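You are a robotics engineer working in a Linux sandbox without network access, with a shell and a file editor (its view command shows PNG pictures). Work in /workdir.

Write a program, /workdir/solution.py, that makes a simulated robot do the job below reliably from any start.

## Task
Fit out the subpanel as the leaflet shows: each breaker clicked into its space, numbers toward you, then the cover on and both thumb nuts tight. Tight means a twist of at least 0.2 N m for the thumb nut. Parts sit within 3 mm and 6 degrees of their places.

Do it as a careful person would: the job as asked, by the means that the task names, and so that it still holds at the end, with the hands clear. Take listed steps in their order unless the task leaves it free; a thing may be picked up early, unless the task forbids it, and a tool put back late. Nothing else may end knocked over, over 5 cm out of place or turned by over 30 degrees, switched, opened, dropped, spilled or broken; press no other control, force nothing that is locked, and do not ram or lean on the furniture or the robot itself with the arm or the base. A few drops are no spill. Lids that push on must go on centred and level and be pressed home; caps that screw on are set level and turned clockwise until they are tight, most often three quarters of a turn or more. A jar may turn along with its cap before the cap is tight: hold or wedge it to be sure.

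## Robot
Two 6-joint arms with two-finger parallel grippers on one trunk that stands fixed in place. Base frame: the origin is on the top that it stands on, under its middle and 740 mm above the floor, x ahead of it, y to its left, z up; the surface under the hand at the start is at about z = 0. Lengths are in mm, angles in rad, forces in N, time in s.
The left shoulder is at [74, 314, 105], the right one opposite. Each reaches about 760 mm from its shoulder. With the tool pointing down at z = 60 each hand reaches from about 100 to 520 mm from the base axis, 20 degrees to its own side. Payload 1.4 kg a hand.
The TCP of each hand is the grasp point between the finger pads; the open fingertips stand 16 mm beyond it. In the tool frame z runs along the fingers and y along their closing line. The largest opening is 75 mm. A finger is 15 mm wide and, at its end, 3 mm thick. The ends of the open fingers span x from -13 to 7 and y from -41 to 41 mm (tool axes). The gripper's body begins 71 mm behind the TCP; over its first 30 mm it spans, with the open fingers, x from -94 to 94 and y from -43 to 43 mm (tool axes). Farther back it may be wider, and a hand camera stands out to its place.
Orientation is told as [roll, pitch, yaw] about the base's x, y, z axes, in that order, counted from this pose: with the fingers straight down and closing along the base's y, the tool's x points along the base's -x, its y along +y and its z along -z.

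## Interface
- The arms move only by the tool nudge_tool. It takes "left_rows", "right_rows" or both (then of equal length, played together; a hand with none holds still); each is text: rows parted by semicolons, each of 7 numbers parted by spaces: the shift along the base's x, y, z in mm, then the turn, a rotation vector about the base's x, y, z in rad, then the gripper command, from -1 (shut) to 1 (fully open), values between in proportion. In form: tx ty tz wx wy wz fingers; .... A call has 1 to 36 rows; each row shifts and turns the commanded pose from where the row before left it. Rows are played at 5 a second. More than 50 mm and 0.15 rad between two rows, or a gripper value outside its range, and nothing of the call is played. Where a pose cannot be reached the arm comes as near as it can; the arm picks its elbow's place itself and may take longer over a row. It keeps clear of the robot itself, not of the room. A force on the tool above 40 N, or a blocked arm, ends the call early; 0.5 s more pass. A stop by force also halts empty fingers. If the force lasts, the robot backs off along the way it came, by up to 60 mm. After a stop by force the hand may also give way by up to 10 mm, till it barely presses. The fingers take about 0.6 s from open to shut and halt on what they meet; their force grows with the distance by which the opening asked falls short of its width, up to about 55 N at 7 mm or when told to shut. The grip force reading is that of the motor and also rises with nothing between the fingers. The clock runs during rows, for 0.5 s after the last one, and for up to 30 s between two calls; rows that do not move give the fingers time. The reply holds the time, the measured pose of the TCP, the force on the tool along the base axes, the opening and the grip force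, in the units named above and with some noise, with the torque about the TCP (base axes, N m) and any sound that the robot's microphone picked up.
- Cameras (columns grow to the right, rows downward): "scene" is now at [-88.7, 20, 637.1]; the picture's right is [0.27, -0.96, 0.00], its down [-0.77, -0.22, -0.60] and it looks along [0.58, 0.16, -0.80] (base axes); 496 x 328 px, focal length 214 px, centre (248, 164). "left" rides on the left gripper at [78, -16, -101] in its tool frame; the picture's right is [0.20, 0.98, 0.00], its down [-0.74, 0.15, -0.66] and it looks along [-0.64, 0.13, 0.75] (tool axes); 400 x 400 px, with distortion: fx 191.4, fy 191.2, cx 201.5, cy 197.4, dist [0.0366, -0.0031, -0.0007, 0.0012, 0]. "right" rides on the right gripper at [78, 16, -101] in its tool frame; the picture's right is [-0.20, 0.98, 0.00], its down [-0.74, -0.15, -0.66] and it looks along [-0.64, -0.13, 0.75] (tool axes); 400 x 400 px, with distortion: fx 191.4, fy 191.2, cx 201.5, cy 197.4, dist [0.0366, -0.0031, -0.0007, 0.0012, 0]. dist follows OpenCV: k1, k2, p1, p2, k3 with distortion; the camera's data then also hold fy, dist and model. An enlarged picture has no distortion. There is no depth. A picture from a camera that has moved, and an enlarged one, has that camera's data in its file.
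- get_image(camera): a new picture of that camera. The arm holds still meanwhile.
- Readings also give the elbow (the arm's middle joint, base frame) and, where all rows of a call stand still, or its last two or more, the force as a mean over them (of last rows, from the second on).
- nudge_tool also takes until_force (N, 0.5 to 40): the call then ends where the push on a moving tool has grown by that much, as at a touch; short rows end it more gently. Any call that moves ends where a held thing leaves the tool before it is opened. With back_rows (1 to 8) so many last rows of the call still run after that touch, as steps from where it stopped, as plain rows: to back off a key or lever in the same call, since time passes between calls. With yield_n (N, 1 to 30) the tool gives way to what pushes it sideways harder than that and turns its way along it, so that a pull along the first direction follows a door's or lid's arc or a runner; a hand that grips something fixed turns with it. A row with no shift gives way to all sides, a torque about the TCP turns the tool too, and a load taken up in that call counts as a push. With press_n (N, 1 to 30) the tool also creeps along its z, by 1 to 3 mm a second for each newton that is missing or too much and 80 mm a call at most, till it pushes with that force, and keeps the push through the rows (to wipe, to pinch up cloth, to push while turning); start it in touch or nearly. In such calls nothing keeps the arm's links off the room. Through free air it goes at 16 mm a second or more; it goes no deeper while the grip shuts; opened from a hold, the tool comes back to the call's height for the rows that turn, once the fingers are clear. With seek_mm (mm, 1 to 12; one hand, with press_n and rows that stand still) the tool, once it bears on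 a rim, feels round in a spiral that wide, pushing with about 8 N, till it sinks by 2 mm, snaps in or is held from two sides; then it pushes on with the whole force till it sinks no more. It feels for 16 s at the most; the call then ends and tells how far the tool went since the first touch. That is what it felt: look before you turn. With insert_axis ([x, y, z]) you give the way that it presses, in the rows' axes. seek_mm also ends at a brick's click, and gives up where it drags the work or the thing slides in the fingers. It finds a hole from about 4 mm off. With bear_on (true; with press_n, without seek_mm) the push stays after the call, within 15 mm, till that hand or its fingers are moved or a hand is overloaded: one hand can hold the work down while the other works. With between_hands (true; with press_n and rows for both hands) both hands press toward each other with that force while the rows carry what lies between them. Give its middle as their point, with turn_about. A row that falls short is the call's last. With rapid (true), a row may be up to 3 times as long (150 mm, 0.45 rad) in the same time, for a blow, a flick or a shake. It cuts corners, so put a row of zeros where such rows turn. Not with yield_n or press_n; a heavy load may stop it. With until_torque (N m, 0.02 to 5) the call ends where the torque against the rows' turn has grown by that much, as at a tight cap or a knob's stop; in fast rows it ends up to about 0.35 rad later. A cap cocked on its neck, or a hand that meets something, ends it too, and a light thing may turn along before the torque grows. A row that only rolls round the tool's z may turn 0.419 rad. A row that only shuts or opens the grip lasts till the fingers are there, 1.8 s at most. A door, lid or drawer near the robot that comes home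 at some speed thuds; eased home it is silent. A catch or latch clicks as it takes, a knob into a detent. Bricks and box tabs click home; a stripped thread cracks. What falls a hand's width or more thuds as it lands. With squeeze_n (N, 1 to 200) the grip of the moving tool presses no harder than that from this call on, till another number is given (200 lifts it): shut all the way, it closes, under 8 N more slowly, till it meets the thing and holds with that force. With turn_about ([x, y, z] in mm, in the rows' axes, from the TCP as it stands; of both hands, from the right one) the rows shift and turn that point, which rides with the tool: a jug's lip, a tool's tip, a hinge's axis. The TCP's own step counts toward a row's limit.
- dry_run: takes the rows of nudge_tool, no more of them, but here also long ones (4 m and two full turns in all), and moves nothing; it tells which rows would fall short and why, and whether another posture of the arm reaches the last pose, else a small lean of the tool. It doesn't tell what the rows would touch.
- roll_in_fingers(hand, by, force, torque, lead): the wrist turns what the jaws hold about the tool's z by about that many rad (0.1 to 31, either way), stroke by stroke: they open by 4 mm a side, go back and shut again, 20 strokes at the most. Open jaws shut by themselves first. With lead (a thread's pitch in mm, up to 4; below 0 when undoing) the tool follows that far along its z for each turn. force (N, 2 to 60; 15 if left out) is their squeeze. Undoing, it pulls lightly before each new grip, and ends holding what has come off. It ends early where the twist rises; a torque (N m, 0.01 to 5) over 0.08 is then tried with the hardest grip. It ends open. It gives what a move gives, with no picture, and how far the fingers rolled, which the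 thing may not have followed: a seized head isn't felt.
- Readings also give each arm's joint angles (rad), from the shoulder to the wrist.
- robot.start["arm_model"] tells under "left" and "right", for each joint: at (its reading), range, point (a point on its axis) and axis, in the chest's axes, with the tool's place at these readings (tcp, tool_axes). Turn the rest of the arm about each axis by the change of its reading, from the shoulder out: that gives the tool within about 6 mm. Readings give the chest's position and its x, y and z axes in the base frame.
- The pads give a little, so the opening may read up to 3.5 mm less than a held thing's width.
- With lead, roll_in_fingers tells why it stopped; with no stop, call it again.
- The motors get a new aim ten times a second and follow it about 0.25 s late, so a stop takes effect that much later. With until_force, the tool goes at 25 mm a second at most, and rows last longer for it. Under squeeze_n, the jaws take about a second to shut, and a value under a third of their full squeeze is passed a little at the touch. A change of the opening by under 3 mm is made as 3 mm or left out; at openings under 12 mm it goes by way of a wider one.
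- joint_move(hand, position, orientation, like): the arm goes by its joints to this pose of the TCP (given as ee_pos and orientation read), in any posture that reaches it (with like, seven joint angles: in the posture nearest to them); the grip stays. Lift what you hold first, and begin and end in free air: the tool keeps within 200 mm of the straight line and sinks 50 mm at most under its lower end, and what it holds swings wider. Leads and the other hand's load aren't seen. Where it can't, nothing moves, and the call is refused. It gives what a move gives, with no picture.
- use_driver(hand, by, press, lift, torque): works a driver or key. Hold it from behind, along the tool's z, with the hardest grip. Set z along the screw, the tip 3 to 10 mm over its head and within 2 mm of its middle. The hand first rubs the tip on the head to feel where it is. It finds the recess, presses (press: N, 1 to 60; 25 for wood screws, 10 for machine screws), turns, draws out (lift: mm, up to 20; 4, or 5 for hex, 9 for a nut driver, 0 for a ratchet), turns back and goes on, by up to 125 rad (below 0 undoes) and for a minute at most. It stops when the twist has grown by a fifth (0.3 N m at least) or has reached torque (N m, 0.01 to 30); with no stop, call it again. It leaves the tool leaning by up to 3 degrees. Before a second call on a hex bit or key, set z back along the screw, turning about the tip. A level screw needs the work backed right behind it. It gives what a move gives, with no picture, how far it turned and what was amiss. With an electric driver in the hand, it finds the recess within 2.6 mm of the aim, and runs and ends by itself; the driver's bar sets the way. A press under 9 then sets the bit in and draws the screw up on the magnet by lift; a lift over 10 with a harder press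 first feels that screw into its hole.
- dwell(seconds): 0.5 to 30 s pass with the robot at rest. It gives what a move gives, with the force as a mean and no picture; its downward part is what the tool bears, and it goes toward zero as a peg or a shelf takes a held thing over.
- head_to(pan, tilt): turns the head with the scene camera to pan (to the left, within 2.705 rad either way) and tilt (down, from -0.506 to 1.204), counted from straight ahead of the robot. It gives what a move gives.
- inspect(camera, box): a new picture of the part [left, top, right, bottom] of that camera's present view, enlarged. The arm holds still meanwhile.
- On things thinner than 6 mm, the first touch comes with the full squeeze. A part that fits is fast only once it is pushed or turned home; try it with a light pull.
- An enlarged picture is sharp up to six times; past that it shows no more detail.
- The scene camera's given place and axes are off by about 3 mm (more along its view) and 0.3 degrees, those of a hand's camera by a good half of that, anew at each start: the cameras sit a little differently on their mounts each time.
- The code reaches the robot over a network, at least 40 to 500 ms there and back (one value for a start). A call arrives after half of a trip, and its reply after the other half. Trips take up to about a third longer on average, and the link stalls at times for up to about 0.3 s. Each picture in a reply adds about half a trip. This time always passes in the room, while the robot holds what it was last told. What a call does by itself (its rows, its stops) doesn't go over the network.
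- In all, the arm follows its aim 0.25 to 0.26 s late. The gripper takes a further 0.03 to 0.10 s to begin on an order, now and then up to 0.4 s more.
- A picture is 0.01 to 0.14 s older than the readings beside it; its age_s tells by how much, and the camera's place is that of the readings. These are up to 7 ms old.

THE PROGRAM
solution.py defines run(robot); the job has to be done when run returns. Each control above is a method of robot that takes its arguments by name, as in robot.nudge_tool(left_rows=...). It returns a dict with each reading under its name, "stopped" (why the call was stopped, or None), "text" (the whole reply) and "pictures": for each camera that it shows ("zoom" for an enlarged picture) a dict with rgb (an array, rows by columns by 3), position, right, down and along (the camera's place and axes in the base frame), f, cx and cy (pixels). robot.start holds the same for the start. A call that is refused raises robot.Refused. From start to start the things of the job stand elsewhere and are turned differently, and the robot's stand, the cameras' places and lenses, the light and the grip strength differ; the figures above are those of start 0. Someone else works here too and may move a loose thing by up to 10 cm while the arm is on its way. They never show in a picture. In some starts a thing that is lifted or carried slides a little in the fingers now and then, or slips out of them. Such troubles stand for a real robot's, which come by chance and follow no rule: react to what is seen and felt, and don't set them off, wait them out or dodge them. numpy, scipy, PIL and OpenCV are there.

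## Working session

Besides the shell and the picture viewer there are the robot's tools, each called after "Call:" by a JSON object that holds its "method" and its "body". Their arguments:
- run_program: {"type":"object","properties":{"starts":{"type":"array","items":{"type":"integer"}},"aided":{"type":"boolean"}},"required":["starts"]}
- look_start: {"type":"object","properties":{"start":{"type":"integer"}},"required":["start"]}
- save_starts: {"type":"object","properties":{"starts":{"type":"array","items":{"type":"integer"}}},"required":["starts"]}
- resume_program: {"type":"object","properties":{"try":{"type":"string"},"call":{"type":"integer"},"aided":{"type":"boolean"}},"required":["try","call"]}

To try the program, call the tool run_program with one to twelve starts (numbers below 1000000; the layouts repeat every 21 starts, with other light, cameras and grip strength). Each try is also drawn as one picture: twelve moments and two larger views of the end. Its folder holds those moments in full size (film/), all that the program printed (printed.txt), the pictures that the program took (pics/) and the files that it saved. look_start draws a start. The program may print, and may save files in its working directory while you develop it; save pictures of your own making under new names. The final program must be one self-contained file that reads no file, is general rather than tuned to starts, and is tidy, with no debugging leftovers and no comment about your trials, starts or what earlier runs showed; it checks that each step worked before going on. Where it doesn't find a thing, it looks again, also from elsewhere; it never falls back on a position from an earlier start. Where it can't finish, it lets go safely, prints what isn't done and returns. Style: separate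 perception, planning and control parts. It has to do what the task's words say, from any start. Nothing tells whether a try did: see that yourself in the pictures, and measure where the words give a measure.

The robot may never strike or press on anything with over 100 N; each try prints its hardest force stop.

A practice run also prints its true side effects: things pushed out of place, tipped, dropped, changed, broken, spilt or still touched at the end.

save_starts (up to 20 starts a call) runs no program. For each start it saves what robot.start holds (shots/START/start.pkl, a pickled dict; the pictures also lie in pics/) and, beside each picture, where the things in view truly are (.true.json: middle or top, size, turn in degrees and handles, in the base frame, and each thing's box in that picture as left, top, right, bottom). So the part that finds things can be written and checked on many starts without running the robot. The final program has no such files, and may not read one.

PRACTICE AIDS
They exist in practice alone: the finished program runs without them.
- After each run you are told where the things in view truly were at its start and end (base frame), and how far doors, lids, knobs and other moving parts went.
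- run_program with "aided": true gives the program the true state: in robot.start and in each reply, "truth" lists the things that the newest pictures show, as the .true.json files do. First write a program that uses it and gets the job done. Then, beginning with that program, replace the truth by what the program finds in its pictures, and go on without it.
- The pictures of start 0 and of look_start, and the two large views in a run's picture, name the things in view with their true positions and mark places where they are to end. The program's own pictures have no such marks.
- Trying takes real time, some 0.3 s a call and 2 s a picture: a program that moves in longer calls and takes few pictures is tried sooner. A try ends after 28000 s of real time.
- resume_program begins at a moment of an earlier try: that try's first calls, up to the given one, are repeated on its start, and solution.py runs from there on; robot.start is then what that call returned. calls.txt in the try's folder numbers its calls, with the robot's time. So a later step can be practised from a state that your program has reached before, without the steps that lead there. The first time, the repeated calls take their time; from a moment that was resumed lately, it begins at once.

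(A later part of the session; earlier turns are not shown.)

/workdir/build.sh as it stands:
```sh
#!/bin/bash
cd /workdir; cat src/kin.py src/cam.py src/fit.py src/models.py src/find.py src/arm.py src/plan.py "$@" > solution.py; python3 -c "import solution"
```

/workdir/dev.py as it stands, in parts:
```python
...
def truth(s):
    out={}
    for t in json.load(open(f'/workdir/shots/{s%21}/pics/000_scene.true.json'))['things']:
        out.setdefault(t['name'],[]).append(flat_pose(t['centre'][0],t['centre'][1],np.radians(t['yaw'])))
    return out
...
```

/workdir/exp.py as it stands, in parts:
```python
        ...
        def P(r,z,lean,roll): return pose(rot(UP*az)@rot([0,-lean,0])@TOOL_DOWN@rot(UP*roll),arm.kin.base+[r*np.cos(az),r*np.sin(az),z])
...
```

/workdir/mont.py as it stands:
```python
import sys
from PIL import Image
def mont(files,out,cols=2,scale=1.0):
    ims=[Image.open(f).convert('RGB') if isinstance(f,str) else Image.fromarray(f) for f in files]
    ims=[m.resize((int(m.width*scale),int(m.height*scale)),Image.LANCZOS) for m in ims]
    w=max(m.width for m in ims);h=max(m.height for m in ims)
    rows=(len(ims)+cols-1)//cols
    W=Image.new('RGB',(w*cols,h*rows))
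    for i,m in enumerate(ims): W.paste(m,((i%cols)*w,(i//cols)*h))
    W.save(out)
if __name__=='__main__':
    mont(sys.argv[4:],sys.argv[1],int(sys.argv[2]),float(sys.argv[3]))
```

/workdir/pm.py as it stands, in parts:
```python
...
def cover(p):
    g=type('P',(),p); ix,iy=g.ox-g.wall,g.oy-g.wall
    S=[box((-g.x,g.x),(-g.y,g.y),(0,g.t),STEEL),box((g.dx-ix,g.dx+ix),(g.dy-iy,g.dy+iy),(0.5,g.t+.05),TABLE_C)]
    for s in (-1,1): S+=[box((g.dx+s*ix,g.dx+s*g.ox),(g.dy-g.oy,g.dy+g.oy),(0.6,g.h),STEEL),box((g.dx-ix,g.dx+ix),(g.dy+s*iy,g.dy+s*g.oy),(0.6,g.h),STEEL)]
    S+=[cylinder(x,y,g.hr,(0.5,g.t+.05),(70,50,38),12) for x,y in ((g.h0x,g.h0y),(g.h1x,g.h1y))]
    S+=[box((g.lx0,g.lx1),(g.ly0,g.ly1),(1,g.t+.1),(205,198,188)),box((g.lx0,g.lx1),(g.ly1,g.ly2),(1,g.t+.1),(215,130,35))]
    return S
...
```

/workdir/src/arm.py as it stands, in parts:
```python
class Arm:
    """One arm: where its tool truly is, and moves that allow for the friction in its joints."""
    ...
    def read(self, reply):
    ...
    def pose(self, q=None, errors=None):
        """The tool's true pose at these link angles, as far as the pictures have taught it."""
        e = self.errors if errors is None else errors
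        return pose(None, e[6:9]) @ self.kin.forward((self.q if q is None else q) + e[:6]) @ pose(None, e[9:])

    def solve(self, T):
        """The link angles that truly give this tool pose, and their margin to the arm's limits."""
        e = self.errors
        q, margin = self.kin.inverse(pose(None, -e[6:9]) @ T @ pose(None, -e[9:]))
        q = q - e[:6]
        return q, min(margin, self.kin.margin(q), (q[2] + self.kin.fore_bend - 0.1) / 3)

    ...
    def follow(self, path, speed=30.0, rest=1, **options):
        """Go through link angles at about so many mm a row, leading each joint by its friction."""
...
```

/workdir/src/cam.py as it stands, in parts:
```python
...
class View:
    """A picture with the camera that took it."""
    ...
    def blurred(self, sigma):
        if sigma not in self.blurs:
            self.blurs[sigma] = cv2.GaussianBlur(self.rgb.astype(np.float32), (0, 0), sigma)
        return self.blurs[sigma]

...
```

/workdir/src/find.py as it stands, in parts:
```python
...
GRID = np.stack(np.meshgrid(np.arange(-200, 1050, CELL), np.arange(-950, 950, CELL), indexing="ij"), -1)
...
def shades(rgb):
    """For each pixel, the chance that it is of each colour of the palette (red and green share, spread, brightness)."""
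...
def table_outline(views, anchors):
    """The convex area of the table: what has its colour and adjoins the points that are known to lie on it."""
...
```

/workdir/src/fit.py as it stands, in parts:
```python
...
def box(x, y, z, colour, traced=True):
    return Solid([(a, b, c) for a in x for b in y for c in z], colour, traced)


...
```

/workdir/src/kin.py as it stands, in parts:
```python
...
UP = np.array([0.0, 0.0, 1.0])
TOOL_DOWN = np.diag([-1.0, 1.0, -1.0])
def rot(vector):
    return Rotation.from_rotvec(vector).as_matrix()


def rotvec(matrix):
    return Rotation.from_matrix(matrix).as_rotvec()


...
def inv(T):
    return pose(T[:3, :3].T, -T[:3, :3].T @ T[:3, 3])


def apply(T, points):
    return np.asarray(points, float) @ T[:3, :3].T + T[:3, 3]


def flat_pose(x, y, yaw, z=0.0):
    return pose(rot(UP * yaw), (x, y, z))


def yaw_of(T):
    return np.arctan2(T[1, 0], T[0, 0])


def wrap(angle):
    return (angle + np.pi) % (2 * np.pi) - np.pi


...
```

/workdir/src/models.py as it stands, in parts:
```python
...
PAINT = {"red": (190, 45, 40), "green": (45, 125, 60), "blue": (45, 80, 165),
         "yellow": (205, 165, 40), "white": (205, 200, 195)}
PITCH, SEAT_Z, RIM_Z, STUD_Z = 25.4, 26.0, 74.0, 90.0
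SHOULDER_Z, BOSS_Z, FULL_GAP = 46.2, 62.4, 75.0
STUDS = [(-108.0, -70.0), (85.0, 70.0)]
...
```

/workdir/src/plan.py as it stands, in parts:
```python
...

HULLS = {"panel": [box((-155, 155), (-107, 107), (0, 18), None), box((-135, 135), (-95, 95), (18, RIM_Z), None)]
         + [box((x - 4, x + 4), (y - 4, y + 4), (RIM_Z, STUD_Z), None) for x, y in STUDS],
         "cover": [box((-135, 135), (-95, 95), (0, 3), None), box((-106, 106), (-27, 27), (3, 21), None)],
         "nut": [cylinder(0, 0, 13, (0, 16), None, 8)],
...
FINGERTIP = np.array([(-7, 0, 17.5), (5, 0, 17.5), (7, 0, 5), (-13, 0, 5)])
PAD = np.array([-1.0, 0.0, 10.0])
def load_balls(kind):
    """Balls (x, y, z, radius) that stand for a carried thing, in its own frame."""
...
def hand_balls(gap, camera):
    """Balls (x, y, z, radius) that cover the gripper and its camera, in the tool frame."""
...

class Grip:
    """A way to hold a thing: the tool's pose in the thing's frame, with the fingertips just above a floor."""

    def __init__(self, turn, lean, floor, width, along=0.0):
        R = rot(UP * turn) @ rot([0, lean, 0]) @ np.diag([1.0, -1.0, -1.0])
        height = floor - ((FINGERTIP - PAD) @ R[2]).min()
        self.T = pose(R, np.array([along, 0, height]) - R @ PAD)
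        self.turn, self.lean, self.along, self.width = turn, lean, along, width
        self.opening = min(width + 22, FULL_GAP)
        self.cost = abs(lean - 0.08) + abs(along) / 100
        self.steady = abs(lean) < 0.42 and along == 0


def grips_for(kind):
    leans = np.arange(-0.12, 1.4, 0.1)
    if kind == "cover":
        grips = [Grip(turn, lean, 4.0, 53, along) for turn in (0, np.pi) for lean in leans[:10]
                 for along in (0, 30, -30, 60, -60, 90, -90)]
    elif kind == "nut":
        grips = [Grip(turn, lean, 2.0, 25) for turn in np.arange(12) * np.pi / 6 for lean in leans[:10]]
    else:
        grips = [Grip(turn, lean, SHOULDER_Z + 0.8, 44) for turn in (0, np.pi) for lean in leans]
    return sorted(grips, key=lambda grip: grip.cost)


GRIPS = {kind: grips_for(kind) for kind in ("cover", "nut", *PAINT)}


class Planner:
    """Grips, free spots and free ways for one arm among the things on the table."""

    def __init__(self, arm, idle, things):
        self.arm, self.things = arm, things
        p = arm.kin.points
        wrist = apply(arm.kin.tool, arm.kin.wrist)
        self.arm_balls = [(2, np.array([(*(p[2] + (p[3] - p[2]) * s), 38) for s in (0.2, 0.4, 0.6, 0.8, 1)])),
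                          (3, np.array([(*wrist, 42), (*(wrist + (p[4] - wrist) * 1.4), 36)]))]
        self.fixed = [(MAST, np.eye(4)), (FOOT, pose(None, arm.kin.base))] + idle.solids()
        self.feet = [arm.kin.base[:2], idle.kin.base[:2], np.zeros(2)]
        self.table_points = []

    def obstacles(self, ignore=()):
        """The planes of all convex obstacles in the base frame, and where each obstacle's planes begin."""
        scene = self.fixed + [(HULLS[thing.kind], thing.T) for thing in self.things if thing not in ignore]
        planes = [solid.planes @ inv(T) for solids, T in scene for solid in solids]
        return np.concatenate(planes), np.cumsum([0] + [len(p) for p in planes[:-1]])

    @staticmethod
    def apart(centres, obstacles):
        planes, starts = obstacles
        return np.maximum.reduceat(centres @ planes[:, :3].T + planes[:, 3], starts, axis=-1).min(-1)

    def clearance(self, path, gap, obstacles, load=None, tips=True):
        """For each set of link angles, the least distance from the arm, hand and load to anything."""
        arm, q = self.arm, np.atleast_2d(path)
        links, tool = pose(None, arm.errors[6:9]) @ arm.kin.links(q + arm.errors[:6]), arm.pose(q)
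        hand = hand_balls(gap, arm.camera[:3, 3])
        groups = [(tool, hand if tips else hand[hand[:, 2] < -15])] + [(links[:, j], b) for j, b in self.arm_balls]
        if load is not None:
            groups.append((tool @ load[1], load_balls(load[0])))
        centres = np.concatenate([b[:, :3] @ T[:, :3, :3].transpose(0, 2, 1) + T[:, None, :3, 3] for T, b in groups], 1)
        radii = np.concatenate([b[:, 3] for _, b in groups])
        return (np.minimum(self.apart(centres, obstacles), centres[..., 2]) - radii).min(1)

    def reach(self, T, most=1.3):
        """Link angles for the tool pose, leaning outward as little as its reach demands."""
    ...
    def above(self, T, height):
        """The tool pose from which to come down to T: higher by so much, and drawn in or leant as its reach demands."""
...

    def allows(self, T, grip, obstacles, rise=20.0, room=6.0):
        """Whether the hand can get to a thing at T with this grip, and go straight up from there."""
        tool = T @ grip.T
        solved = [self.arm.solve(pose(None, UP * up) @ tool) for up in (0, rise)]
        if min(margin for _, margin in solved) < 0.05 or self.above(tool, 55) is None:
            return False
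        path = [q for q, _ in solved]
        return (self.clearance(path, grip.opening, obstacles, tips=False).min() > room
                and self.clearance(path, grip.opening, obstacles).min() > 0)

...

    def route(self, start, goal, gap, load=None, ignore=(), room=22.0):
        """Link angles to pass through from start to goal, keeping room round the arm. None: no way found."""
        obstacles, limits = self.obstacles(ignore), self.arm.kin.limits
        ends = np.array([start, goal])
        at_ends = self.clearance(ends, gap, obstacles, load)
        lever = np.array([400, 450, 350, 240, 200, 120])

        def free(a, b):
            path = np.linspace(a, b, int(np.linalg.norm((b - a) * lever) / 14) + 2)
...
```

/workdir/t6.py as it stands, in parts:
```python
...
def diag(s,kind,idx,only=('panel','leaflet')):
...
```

View /tmp/m.png

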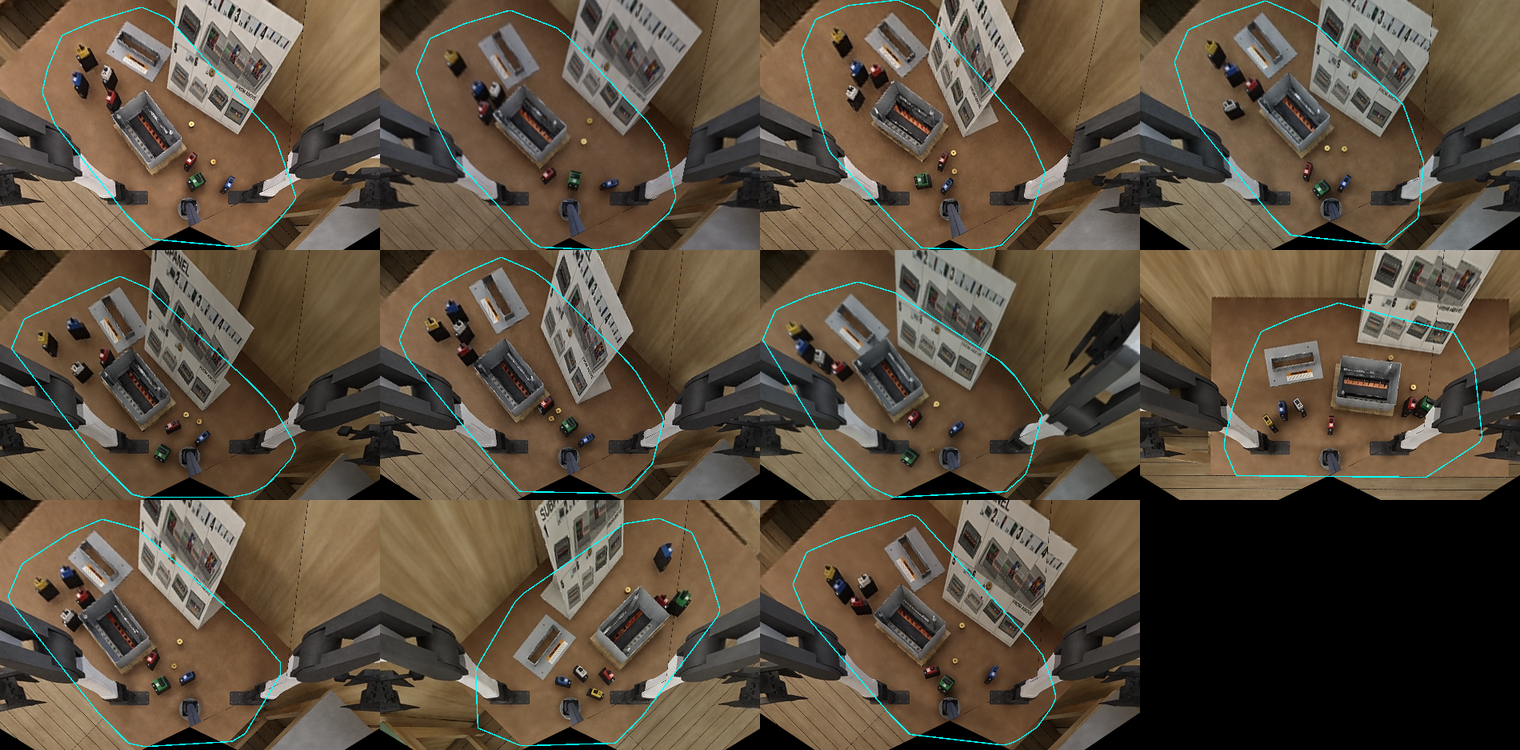

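```bash
cd /workdir && python3 - <<'E'
s=open('src/plan.py').read()
a=s.index('HULLS = {'); b=s.index('         "cover": [box((-135')
s=s[:a]+'''def panel_hulls():
    hulls = [box((-155, 155), (-107, 107), (0, 18), None), box((-135, 135), (-95, 95), (18, 43), None)]
    for s in (-1, 1):
        hulls += [box((s * 132, s * 135), (-95, 95), (18, RIM_Z), None), box((-135, 135), (s * 92, s * 95), (18, RIM_Z), None)]
    return hulls + [box((x - r, x + r), (y - r, y + r), (18, z), None) for x, y in STUDS for r, z in ((8, RIM_Z), (3, STUD_Z))]


HULLS = {"panel": panel_hulls(),
'''+s[b:]
a=s.index('class Grip:'); b=s.index('class Planner:')
s=s[:a]+'''class Grip:
    """A way to take a thing. T: the tool's pose in the thing's frame; held: the same once the pads have squared it."""

    def __init__(self, turn, lean, floor, width, at=(0.0, 0.0), skew=0.0, cost=0.0):
        R = rot(UP * turn) @ rot([0, lean, 0]) @ np.diag([1.0, -1.0, -1.0])
        pad = np.array([*at, floor - ((FINGERTIP - PAD) @ R[2]).min()])
        self.held = pose(R, pad - R @ PAD)
        self.T = pose(None, pad) @ flat_pose(0, 0, skew) @ pose(None, -pad) @ self.held
        self.width, self.opening = width, min(width + 22 + 70 * abs(skew), FULL_GAP)
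        self.cost = cost + abs(lean - 0.08) + abs(skew) + np.linalg.norm(at) / 100
        self.steady = abs(lean) < 0.42 and not (cost or skew or any(at))


def grips_for(kind):
    leans = np.r_[np.arange(-0.12, 1.0, 0.1), np.arange(1.04, 1.3, 0.05)]
    if kind == "cover":
        grips = [Grip(turn, lean, 4.0, 53) for turn in (0, np.pi) for lean in leans[:9]]
    elif kind == "nut":
        grips = [Grip(turn, lean, 2.0, 25) for turn in np.arange(12) * np.pi / 6 for lean in leans[:10]]
    else:
        grips = [Grip(turn, lean, SHOULDER_Z + 0.8, 44, skew=skew, cost=2 * abs(skew))
                 for turn in (0, np.pi) for lean in leans for skew in (0, -0.2, 0.2, -0.35, 0.35)]
        grips += [Grip(turn, lean, floor, 49.4 if kind == "green" else 24, (0, y), skew, 0.15)
                  for turn in (np.pi / 2, -np.pi / 2) for lean in leans for skew in (0, -0.25, 0.25, -0.5, 0.5, -0.7, 0.7)
                  for y, floor in ((0, 40), (0, 49), (12, 47), (-12, 47), (25, 30), (-25, 30))]
    return sorted(grips, key=lambda grip: grip.cost)


def dragged(T, point, way, length, swing):
    """The poses that the cover passes when a fingertip on this point of it is drawn along a way (a unit vector)."""
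    gyration, step, poses = 88.0, 10.0, [T]
    while len(poses) <= length / step:
        lever = T[:2, :2] @ point
        turn = swing * step * (lever[0] * way[1] - lever[1] * way[0]) / (gyration ** 2 + lever @ lever)
        turned = flat_pose(0, 0, yaw_of(T) + turn)
        T = pose(turned[:3, :3], np.r_[T[:2, 3] + lever + step * way - turned[:2, :2] @ point, 0])
        poses.append(T)
    return np.array(poses)


GRIPS = {kind: grips_for(kind) for kind in ("cover", "nut", *PAINT)}


'''+s[b:]
s=s.replace('''        self.feet = [arm.kin.base[:2], idle.kin.base[:2], np.zeros(2)]
        self.table_points = []
''','''        self.table = None
''')
s=s.replace('''    def obstacles(self, ignore=()):
        """The planes of all convex obstacles in the base frame, and where each obstacle's planes begin."""
        scene = self.fixed + [(HULLS[thing.kind], thing.T) for thing in self.things if thing not in ignore]
        planes = [solid.planes @ inv(T) for solids, T in scene for solid in solids]
        return np.concatenate(planes), np.cumsum([0] + [len(p) for p in planes[:-1]])

    @staticmethod
    def apart(centres, obstacles):
        planes, starts = obstacles
        return np.maximum.reduceat(centres @ planes[:, :3].T + planes[:, 3], starts, axis=-1).min(-1)
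''','''    def obstacles(self, ignore=()):
        return Obstacles(self.fixed + [(HULLS[thing.kind], thing.T) for thing in self.things if thing not in ignore])
''')
s=s.replace("self.apart(centres, obstacles)","obstacles.apart(centres)")
s=s.replace('''class Planner:''','''class Obstacles:
    """The convex solids of a scene, for telling distances quickly."""

    def __init__(self, scene):
        planes = [solid.planes @ inv(T) for solids, T in scene for solid in solids]
        self.planes, self.starts = np.concatenate(planes), np.cumsum([0] + [len(p) for p in planes[:-1]])

    def apart(self, points):
        """About how far each point is from the nearest solid; never more than it truly is."""
        return np.maximum.reduceat(points @ self.planes[:, :3].T + self.planes[:, 3], self.starts, axis=-1).min(-1)


class Planner:''')
a=s.index('    def allows('); b=s.index('    def route(')
s=s[:a]+'''    def allows(self, tool, gap, obstacles, rise=15.0, room=6.0):
        """Whether the hand can be at this pose, and go straight up from there."""
        path = []
        for up in (0, rise):
            q, margin = self.arm.solve(pose(None, UP * up) @ tool)
            if margin < 0.05:
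                return False
            path.append(q)
        return (self.clearance(path, gap, obstacles, tips=False).min() > room
                and self.clearance(path, gap, obstacles).min() > 0 and self.above(tool, 55) is not None)

    def takes(self, kind, T, grips, obstacles, room=6.0):
        """Those of the grips that the hand can take on a thing that stands at T."""
        own = Obstacles([(HULLS[kind], np.eye(4))])
        for grip in grips:
            if self.allows(T @ grip.T, grip.opening, obstacles, room=room):
                balls = hand_balls(grip.opening, self.arm.camera[:3, 3])
                if (own.apart(apply(grip.T, balls[:, :3])) - balls[:, 3]).min() > (-0.5 if grip.T is grip.held else -0.5):
                    yield grip

    def on_table(self, xy):
        """How far points lie inside the table's outline."""
        return -(xy @ self.table[:, :2].T + self.table[:, 2]).max(-1)

    def spots(self, thing, goal_yaw):
        """Free places on the table to which a thing could be moved, the handiest first."""
        xy, base, yaw = GRID[::7, ::7].reshape(-1, 2), self.arm.kin.base[:2], yaw_of(thing.T)
        xy = xy[(self.on_table(xy) > (110 if thing.kind == "cover" else 70)) & (np.linalg.norm(xy - base, axis=1) < 620)]
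        obstacles, balls, found = self.obstacles([thing]), load_balls(thing.kind), []
        for turn in np.r_[wrap(goal_yaw - yaw) * np.array([0, 0.5, 1]), -0.5, 0.5]:
            for p in xy:
                T = flat_pose(*p, yaw + turn)
                room = (obstacles.apart(apply(T, balls[:, :3])) - balls[:, 3]).min()
                if room > 20:
                    found.append((np.linalg.norm(p - thing.T[:2, 3]) + 60 * abs(wrap(goal_yaw - yaw - turn))
                                  - 4 * min(room, 55) + 2 * abs(np.linalg.norm(p - base) - 380), T))
        return [T for _, T in sorted(found, key=lambda spot: spot[0])]

    def spot_for(self, thing, holds, goal_grips, goal_yaw, suits=lambda T: True):
        """One of the holds (grip, tool pose on the thing) and a spot to put the thing, where a goal grip can follow."""
        obstacles = self.obstacles([thing])
        for T in self.spots(thing, goal_yaw)[:600] if holds else ():
            grip = next((g for g, held in holds if self.allows(T @ held, g.opening, obstacles, room=8)), None)
            if grip and suits(T) and next(self.takes(thing.kind, T, goal_grips, obstacles, 14), None):
                return grip, T
        return None

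    def goal_grips(self, thing, goal):
        """The grips with which a thing can be set at its goal."""
        obstacles = self.obstacles([thing])
        return [grip for grip in GRIPS[thing.kind] if grip.steady and self.allows(goal @ grip.T, grip.opening, obstacles, 25, 3)]

    def staging(self, thing, goal_grips, goal_yaw, suits=lambda T: True):
        picks = islice(self.takes(thing.kind, thing.T, GRIPS[thing.kind], self.obstacles([thing])), 6)
        return self.spot_for(thing, [(grip, grip.held) for grip in picks], goal_grips, goal_yaw, suits)

    def next_move(self, thing, goal):
        """What to take next, with which grip, and where to put it down on the way (None: carry it to its goal)."""
        grips = self.goal_grips(thing, goal)
        direct = next(self.takes(thing.kind, thing.T, grips, self.obstacles([thing])), None)
        if direct:
            return thing, direct, None
        staged = self.staging(thing, grips, yaw_of(goal))
        if staged:
            return thing, *staged
        loose = [other for other in self.things if other.kind in GRIPS and not other.fitted]
        for grip in islice(self.takes(thing.kind, thing.T, GRIPS[thing.kind], self.obstacles(loose)), 3):
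            def clear_of(kind, T):
                return self.allows(thing.T @ grip.T, grip.opening, Obstacles([(HULLS[kind], T)]))

            def well_clear_of(kind, T):
                q = self.arm.solve(thing.T @ grip.T)[0]
                return self.clearance(q, grip.opening, Obstacles([(HULLS[kind], T)]), table=False)[0] > 30
            for other in loose:
                if other is not thing and not clear_of(other.kind, other.T):
                    steady = [g for g in GRIPS[other.kind] if g.steady]
                    staged = self.staging(other, steady, yaw_of(goal), lambda T: well_clear_of(other.kind, T))
                    if staged:
                        return other, *staged
        return None

    def fingertip_poses(self, point):
        """Tool poses, steepest first, that put the shut fingers' tip on a point."""
        out = point - self.arm.kin.base
        for lean in np.arange(0.1, 1.0, 0.1):
            for roll in (0, 1.5, -1.5, 0.8, -0.8):
                R = rot(UP * np.arctan2(out[1], out[0])) @ rot([0, -lean, 0]) @ TOOL_DOWN @ rot(UP * roll)
                yield pose(R, point - R @ FINGERTIP[(FINGERTIP @ R[2]).argmin()])

    def drag_for(self, cover):
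        """A tool pose with its fingertips on the cover, and the shift that best draws the cover within reach."""
        obstacles, with_cover, base = self.obstacles([cover]), self.obstacles(), self.arm.kin.base
        rim = np.array([(x, y, 2) for x, y, _, _ in load_balls("cover") if abs(x) > 134 or abs(y) > 94])
        at_first = obstacles.apart(apply(cover.T, rim)).min()
        wrists = np.array([apply(Grip(turn, 0.3, 4.0, 53).T, self.arm.kin.wrist) for turn in (0, np.pi)])
        options = []
        for point in np.array([(x, y) for x in (-105, -55, 0, 55, 105) for y in (-63, 63)], float):
            tools = [T for T in self.fingertip_poses(apply(cover.T, [*point, 3.5])) if self.allows(T, 0, with_cover)][:6]
            for angle in np.arange(24) * np.pi / 12 if tools else ():
                way = np.array([np.cos(angle), np.sin(angle)])
                paths = np.array([dragged(cover.T, point, way, 220, swing) for swing in (1.0, 0.6)])
                room = obstacles.apart(rim @ paths[..., :3, :3].swapaxes(-1, -2) + paths[..., None, :3, 3]).min((0, 2))
                fine = (room >= np.minimum(22, at_first - 1 + np.arange(len(room)))) & (self.on_table(paths[0, :, :2, 3]) > 80)
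                for n in range(3, len(room) if fine.all() else fine.argmin(), 2):
                    far = np.linalg.norm((apply(paths[0, n], wrists) - base)[:, :2], axis=1).min()
                    options.append((max(far, 400) - 0.7 * min(room[n], 60) + 0.5 * n, tools, np.r_[way * 10 * n, 0]))
        for _, tools, shift in sorted(options, key=lambda option: option[0]):
            for T in tools:
                if all(self.allows(pose(None, shift * s) @ T, 0, obstacles, room=10) for s in (1, 0.75, 0.5, 0.25)):
                    return T, shift
        return None

'''+s[b:]
s=s.replace("def clearance(self, path, gap, obstacles, load=None, tips=True):","def clearance(self, path, gap, obstacles, load=None, tips=True, table=True):")
s=s.replace("np.minimum(obstacles.apart(centres), centres[..., 2])","np.minimum(obstacles.apart(centres), centres[..., 2] if table else np.inf)")
s=s.replace("> (-0.5 if grip.T is grip.held else -0.5):","> -0.5:")
s="from itertools import islice\n\n\n"+s
open('src/plan.py','w').write(s)
E
cat > t5.py <<'E'
from dev import *
import time
names={'kitchen subpanel':'panel','panel cover':'cover','thumb nut':'nut','subpanel leaflet':'leaflet'}
class Th:
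    def __init__(s,k,T): s.kind,s.T,s.fitted=k,T,False
class R: pass
ORDER=[("green",1.5),("red",3),("blue",4),("white",5),("red",6),("yellow",7),("blue",8)]
def setup(s):
    r=R(); r.start=pickle.load(open(f'shots/{s}/start.pkl','rb'))
    th=[Th(names.get(k,k.split()[0]),T) for k,v in truth(s).items() for T in v]; P=th[0].T
    arms=sorted([Arm(r,x) for x in('left','right')],key=lambda a:np.linalg.norm(a.kin.base-P[:3,3]))
    arm=arms[0]; pl=Planner(arm,arms[1],th)
    v=View(r.start['pictures']['scene']); v.shades=shades(v.blurred(.7))
    pl.table=table_outline([v],[t.T[:2,3] for t in th]+[(60,300),(60,-300),(0,0)])
    return arm,pl,th,P
def desc(g):
    z=g.T[:3,2]; y=g.held[:3,1]; sk=np.linalg.norm(rotvec(g.T[:3,:3]@g.held[:3,:3].T))
    return ('A' if abs(y[1])>.7 else 'B')+f'{np.arccos(-z[2]):.1f}'+(f's{sk:.1f}' if sk>.01 else '')
if __name__=='__main__':
  for s in [int(a) for a in sys.argv[1:]] or [s for s in range(20) if s!=16]:
    t0=time.time(); arm,pl,th,P=setup(s)
    jobs=[(k,pose(None,((n-4.5)*PITCH,0,SEAT_Z))) for k,n in ORDER]+[('cover',pose(None,(0,0,RIM_Z)))]+[('nut',pose(None,(x,y,77))) for x,y in STUDS]
    out=[]
    for k,L in jobs:
        t=min((t for t in th if t.kind==k and not t.fitted),key=lambda t:np.linalg.norm(arm.kin.base-t.T[:3,3])); G=P@L; o=k[:3]
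        for i in range(6):
            m=pl.next_move(t,G)
            if m is None and k=='cover':
                d=pl.drag_for(t)
                if d:
                    T,sh=d; pt=apply(inv(t.T)@T,[0,0,17])[:2]; L_=np.linalg.norm(sh); t.T=dragged(t.T,pt,sh[:2]/L_,L_*.93,.9)[-1]; o+=f' drag{L_:.0f}/{np.arccos(-T[2,2]):.1f}'; continue
            if m is None: o+=' ???'; break
            o+=' '+('' if m[0] is t else m[0].kind[:3]+':')+desc(m[1])
            if m[2] is None: break
            m[0].T=m[2]
        out.append(o); t.T=G; t.fitted=True
    print(s,f'{time.time()-t0:.0f}s','|'.join(out),flush=True)
E
(python3 t5.py 0 1 2 3 4 5 6 7 8 9 >/tmp/a.txt 2>&1 & python3 t5.py 10 11 12 13 14 15 17 18 19 >/tmp/b.txt 2>&1; wait; cat /tmp/a.txt /tmp/b.txt)
```

```text
0 2s gre A0.2|red A0.1|blu A0.7 A0.1|whi A0.1|red A0.3|yel B1.0 A0.1|blu A0.5 A0.1|cov drag210/0.8 A0.6 A0.1|nut A0.1|nut B0.2
1 2s gre A0.1|red A0.1|blu A0.5 A0.1|whi B0.6 A0.1|red A0.1|yel A1.0 A0.1|blu B0.6 A0.1|cov drag210/0.8 A0.7 A0.1|nut A0.1|nut A0.1
2 3s gre A0.2 A0.1|red A0.0|blu A0.1|whi A0.4|red A0.2|yel A1.1 A0.1|blu A1.0 A0.1|cov drag210/0.7 A0.6 A0.3|nut A0.1|nut A0.1
3 3s gre A0.1 A0.0|red A0.1|blu B0.6 A0.1|whi A0.0|red A0.1|yel A1.1 A0.1|blu A0.4|cov drag210/0.8 A0.6 A0.1|nut A0.1 A0.1|nut ???
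4 3s gre A0.1|red A0.1|blu B0.1 A0.1|whi A0.3|red B0.9 A0.1|yel ???|blu B0.9 A0.1|cov drag130/0.8 drag210/0.8 drag210/0.3 A0.3|nut A0.1|nut A0.2
5 2s gre A0.2|red A0.1|blu A0.1 A0.1|whi A0.1|red A0.1|yel B0.8 A0.1|blu A0.4|cov drag210/0.7 A0.5 A0.1|nut A0.1|nut B0.4
6 2s gre A0.0 A0.2|red A0.1|blu A0.0|whi A0.1|red A0.4|yel B1.1s0.5 A0.1|blu A0.7 A0.1|cov drag210/0.8 A0.7 A0.1|nut A0.1|nut B0.2
7 2s gre A0.1 A0.1|red A0.1|blu A0.1|whi A0.3|red A0.3|yel A0.9 A0.1|blu A0.9 A0.1|cov drag210/0.7 A0.7 A0.1|nut A0.1|nut A0.1
8 3s gre A0.1|red A0.1|blu A0.1|whi A0.5 A0.1|red A0.2|yel A0.9 A0.1|blu A0.9 A0.1|cov drag210/0.7 drag210/0.2 A0.3|nut A0.1|nut A0.1
9 3s gre A0.2 A0.1|red A0.1|blu A0.1 A0.0|whi A0.5 A0.1|red A0.3|yel A1.0 A0.1|blu A0.8 A0.1|cov drag210/0.9 A0.6 A0.1|nut A0.1|nut A0.1
10 3s gre B0.1 A0.1|red A0.1|blu B0.0 A0.1|whi A0.1|red A0.1|yel A1.0 A0.1|blu A0.7 A0.1|cov drag210/0.4 A0.4|nut B0.1|nut A0.1
11 2s gre A0.1|red A0.1|blu A0.1|whi A0.6 A0.1|red A0.2|yel A0.8 A0.1|blu A0.9 A0.1|cov drag210/0.9 A0.7 A0.1|nut A0.1|nut A0.1
12 2s gre A0.0 A0.1|red A0.1|blu A0.1|whi A0.3|red A0.1|yel A1.0 A0.1|blu A0.6 A0.1|cov drag210/0.8 A0.4|nut A0.1 B0.1|nut A0.1
13 2s gre A0.1|red A0.0|blu A0.1|whi A0.1|red A0.3|yel A0.4|blu A0.7 A0.1|cov drag210/0.8 A0.5 A0.1|nut A0.1|nut A0.1
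14 2s gre A0.1|red A0.1|blu A0.0|whi A0.3|red A0.1|yel A1.1 A0.1|blu A0.5 A0.1|cov drag210/0.4 A0.4|nut A0.1|nut A0.1
15 2s gre A0.1|red A0.1|blu A0.1|whi A0.1|red A0.3|yel A0.8 A0.1|blu A0.8 A0.1|cov drag210/0.7 A0.6 A0.2|nut A0.1|nut A0.1
17 0s gre A0.3|red A0.1|blu A0.1|whi A0.1|red A0.1|yel A0.1|blu B1.1 A0.1|cov A0.1|nut A0.2|nut A0.3
18 5s gre A0.2 A0.1|red A0.1|blu A0.4 A0.1|whi A0.5 A0.1|red A0.1|yel B1.0 A0.1|blu A0.5 A0.1|cov drag70/0.5 drag30/0.7 drag30/0.5 drag30/0.7 drag30/0.7 drag30/0.7|nut A0.1|nut A0.2
19 3s gre A0.1|red A0.1|blu A0.1|whi A0.1|red B0.5 A0.1|yel blu:A0.9 A1.0s0.2 A0.3|blu A0.1|cov drag210/0.9 drag210/0.3 A0.6 A0.1|nut A0.1|nut A0.1
```

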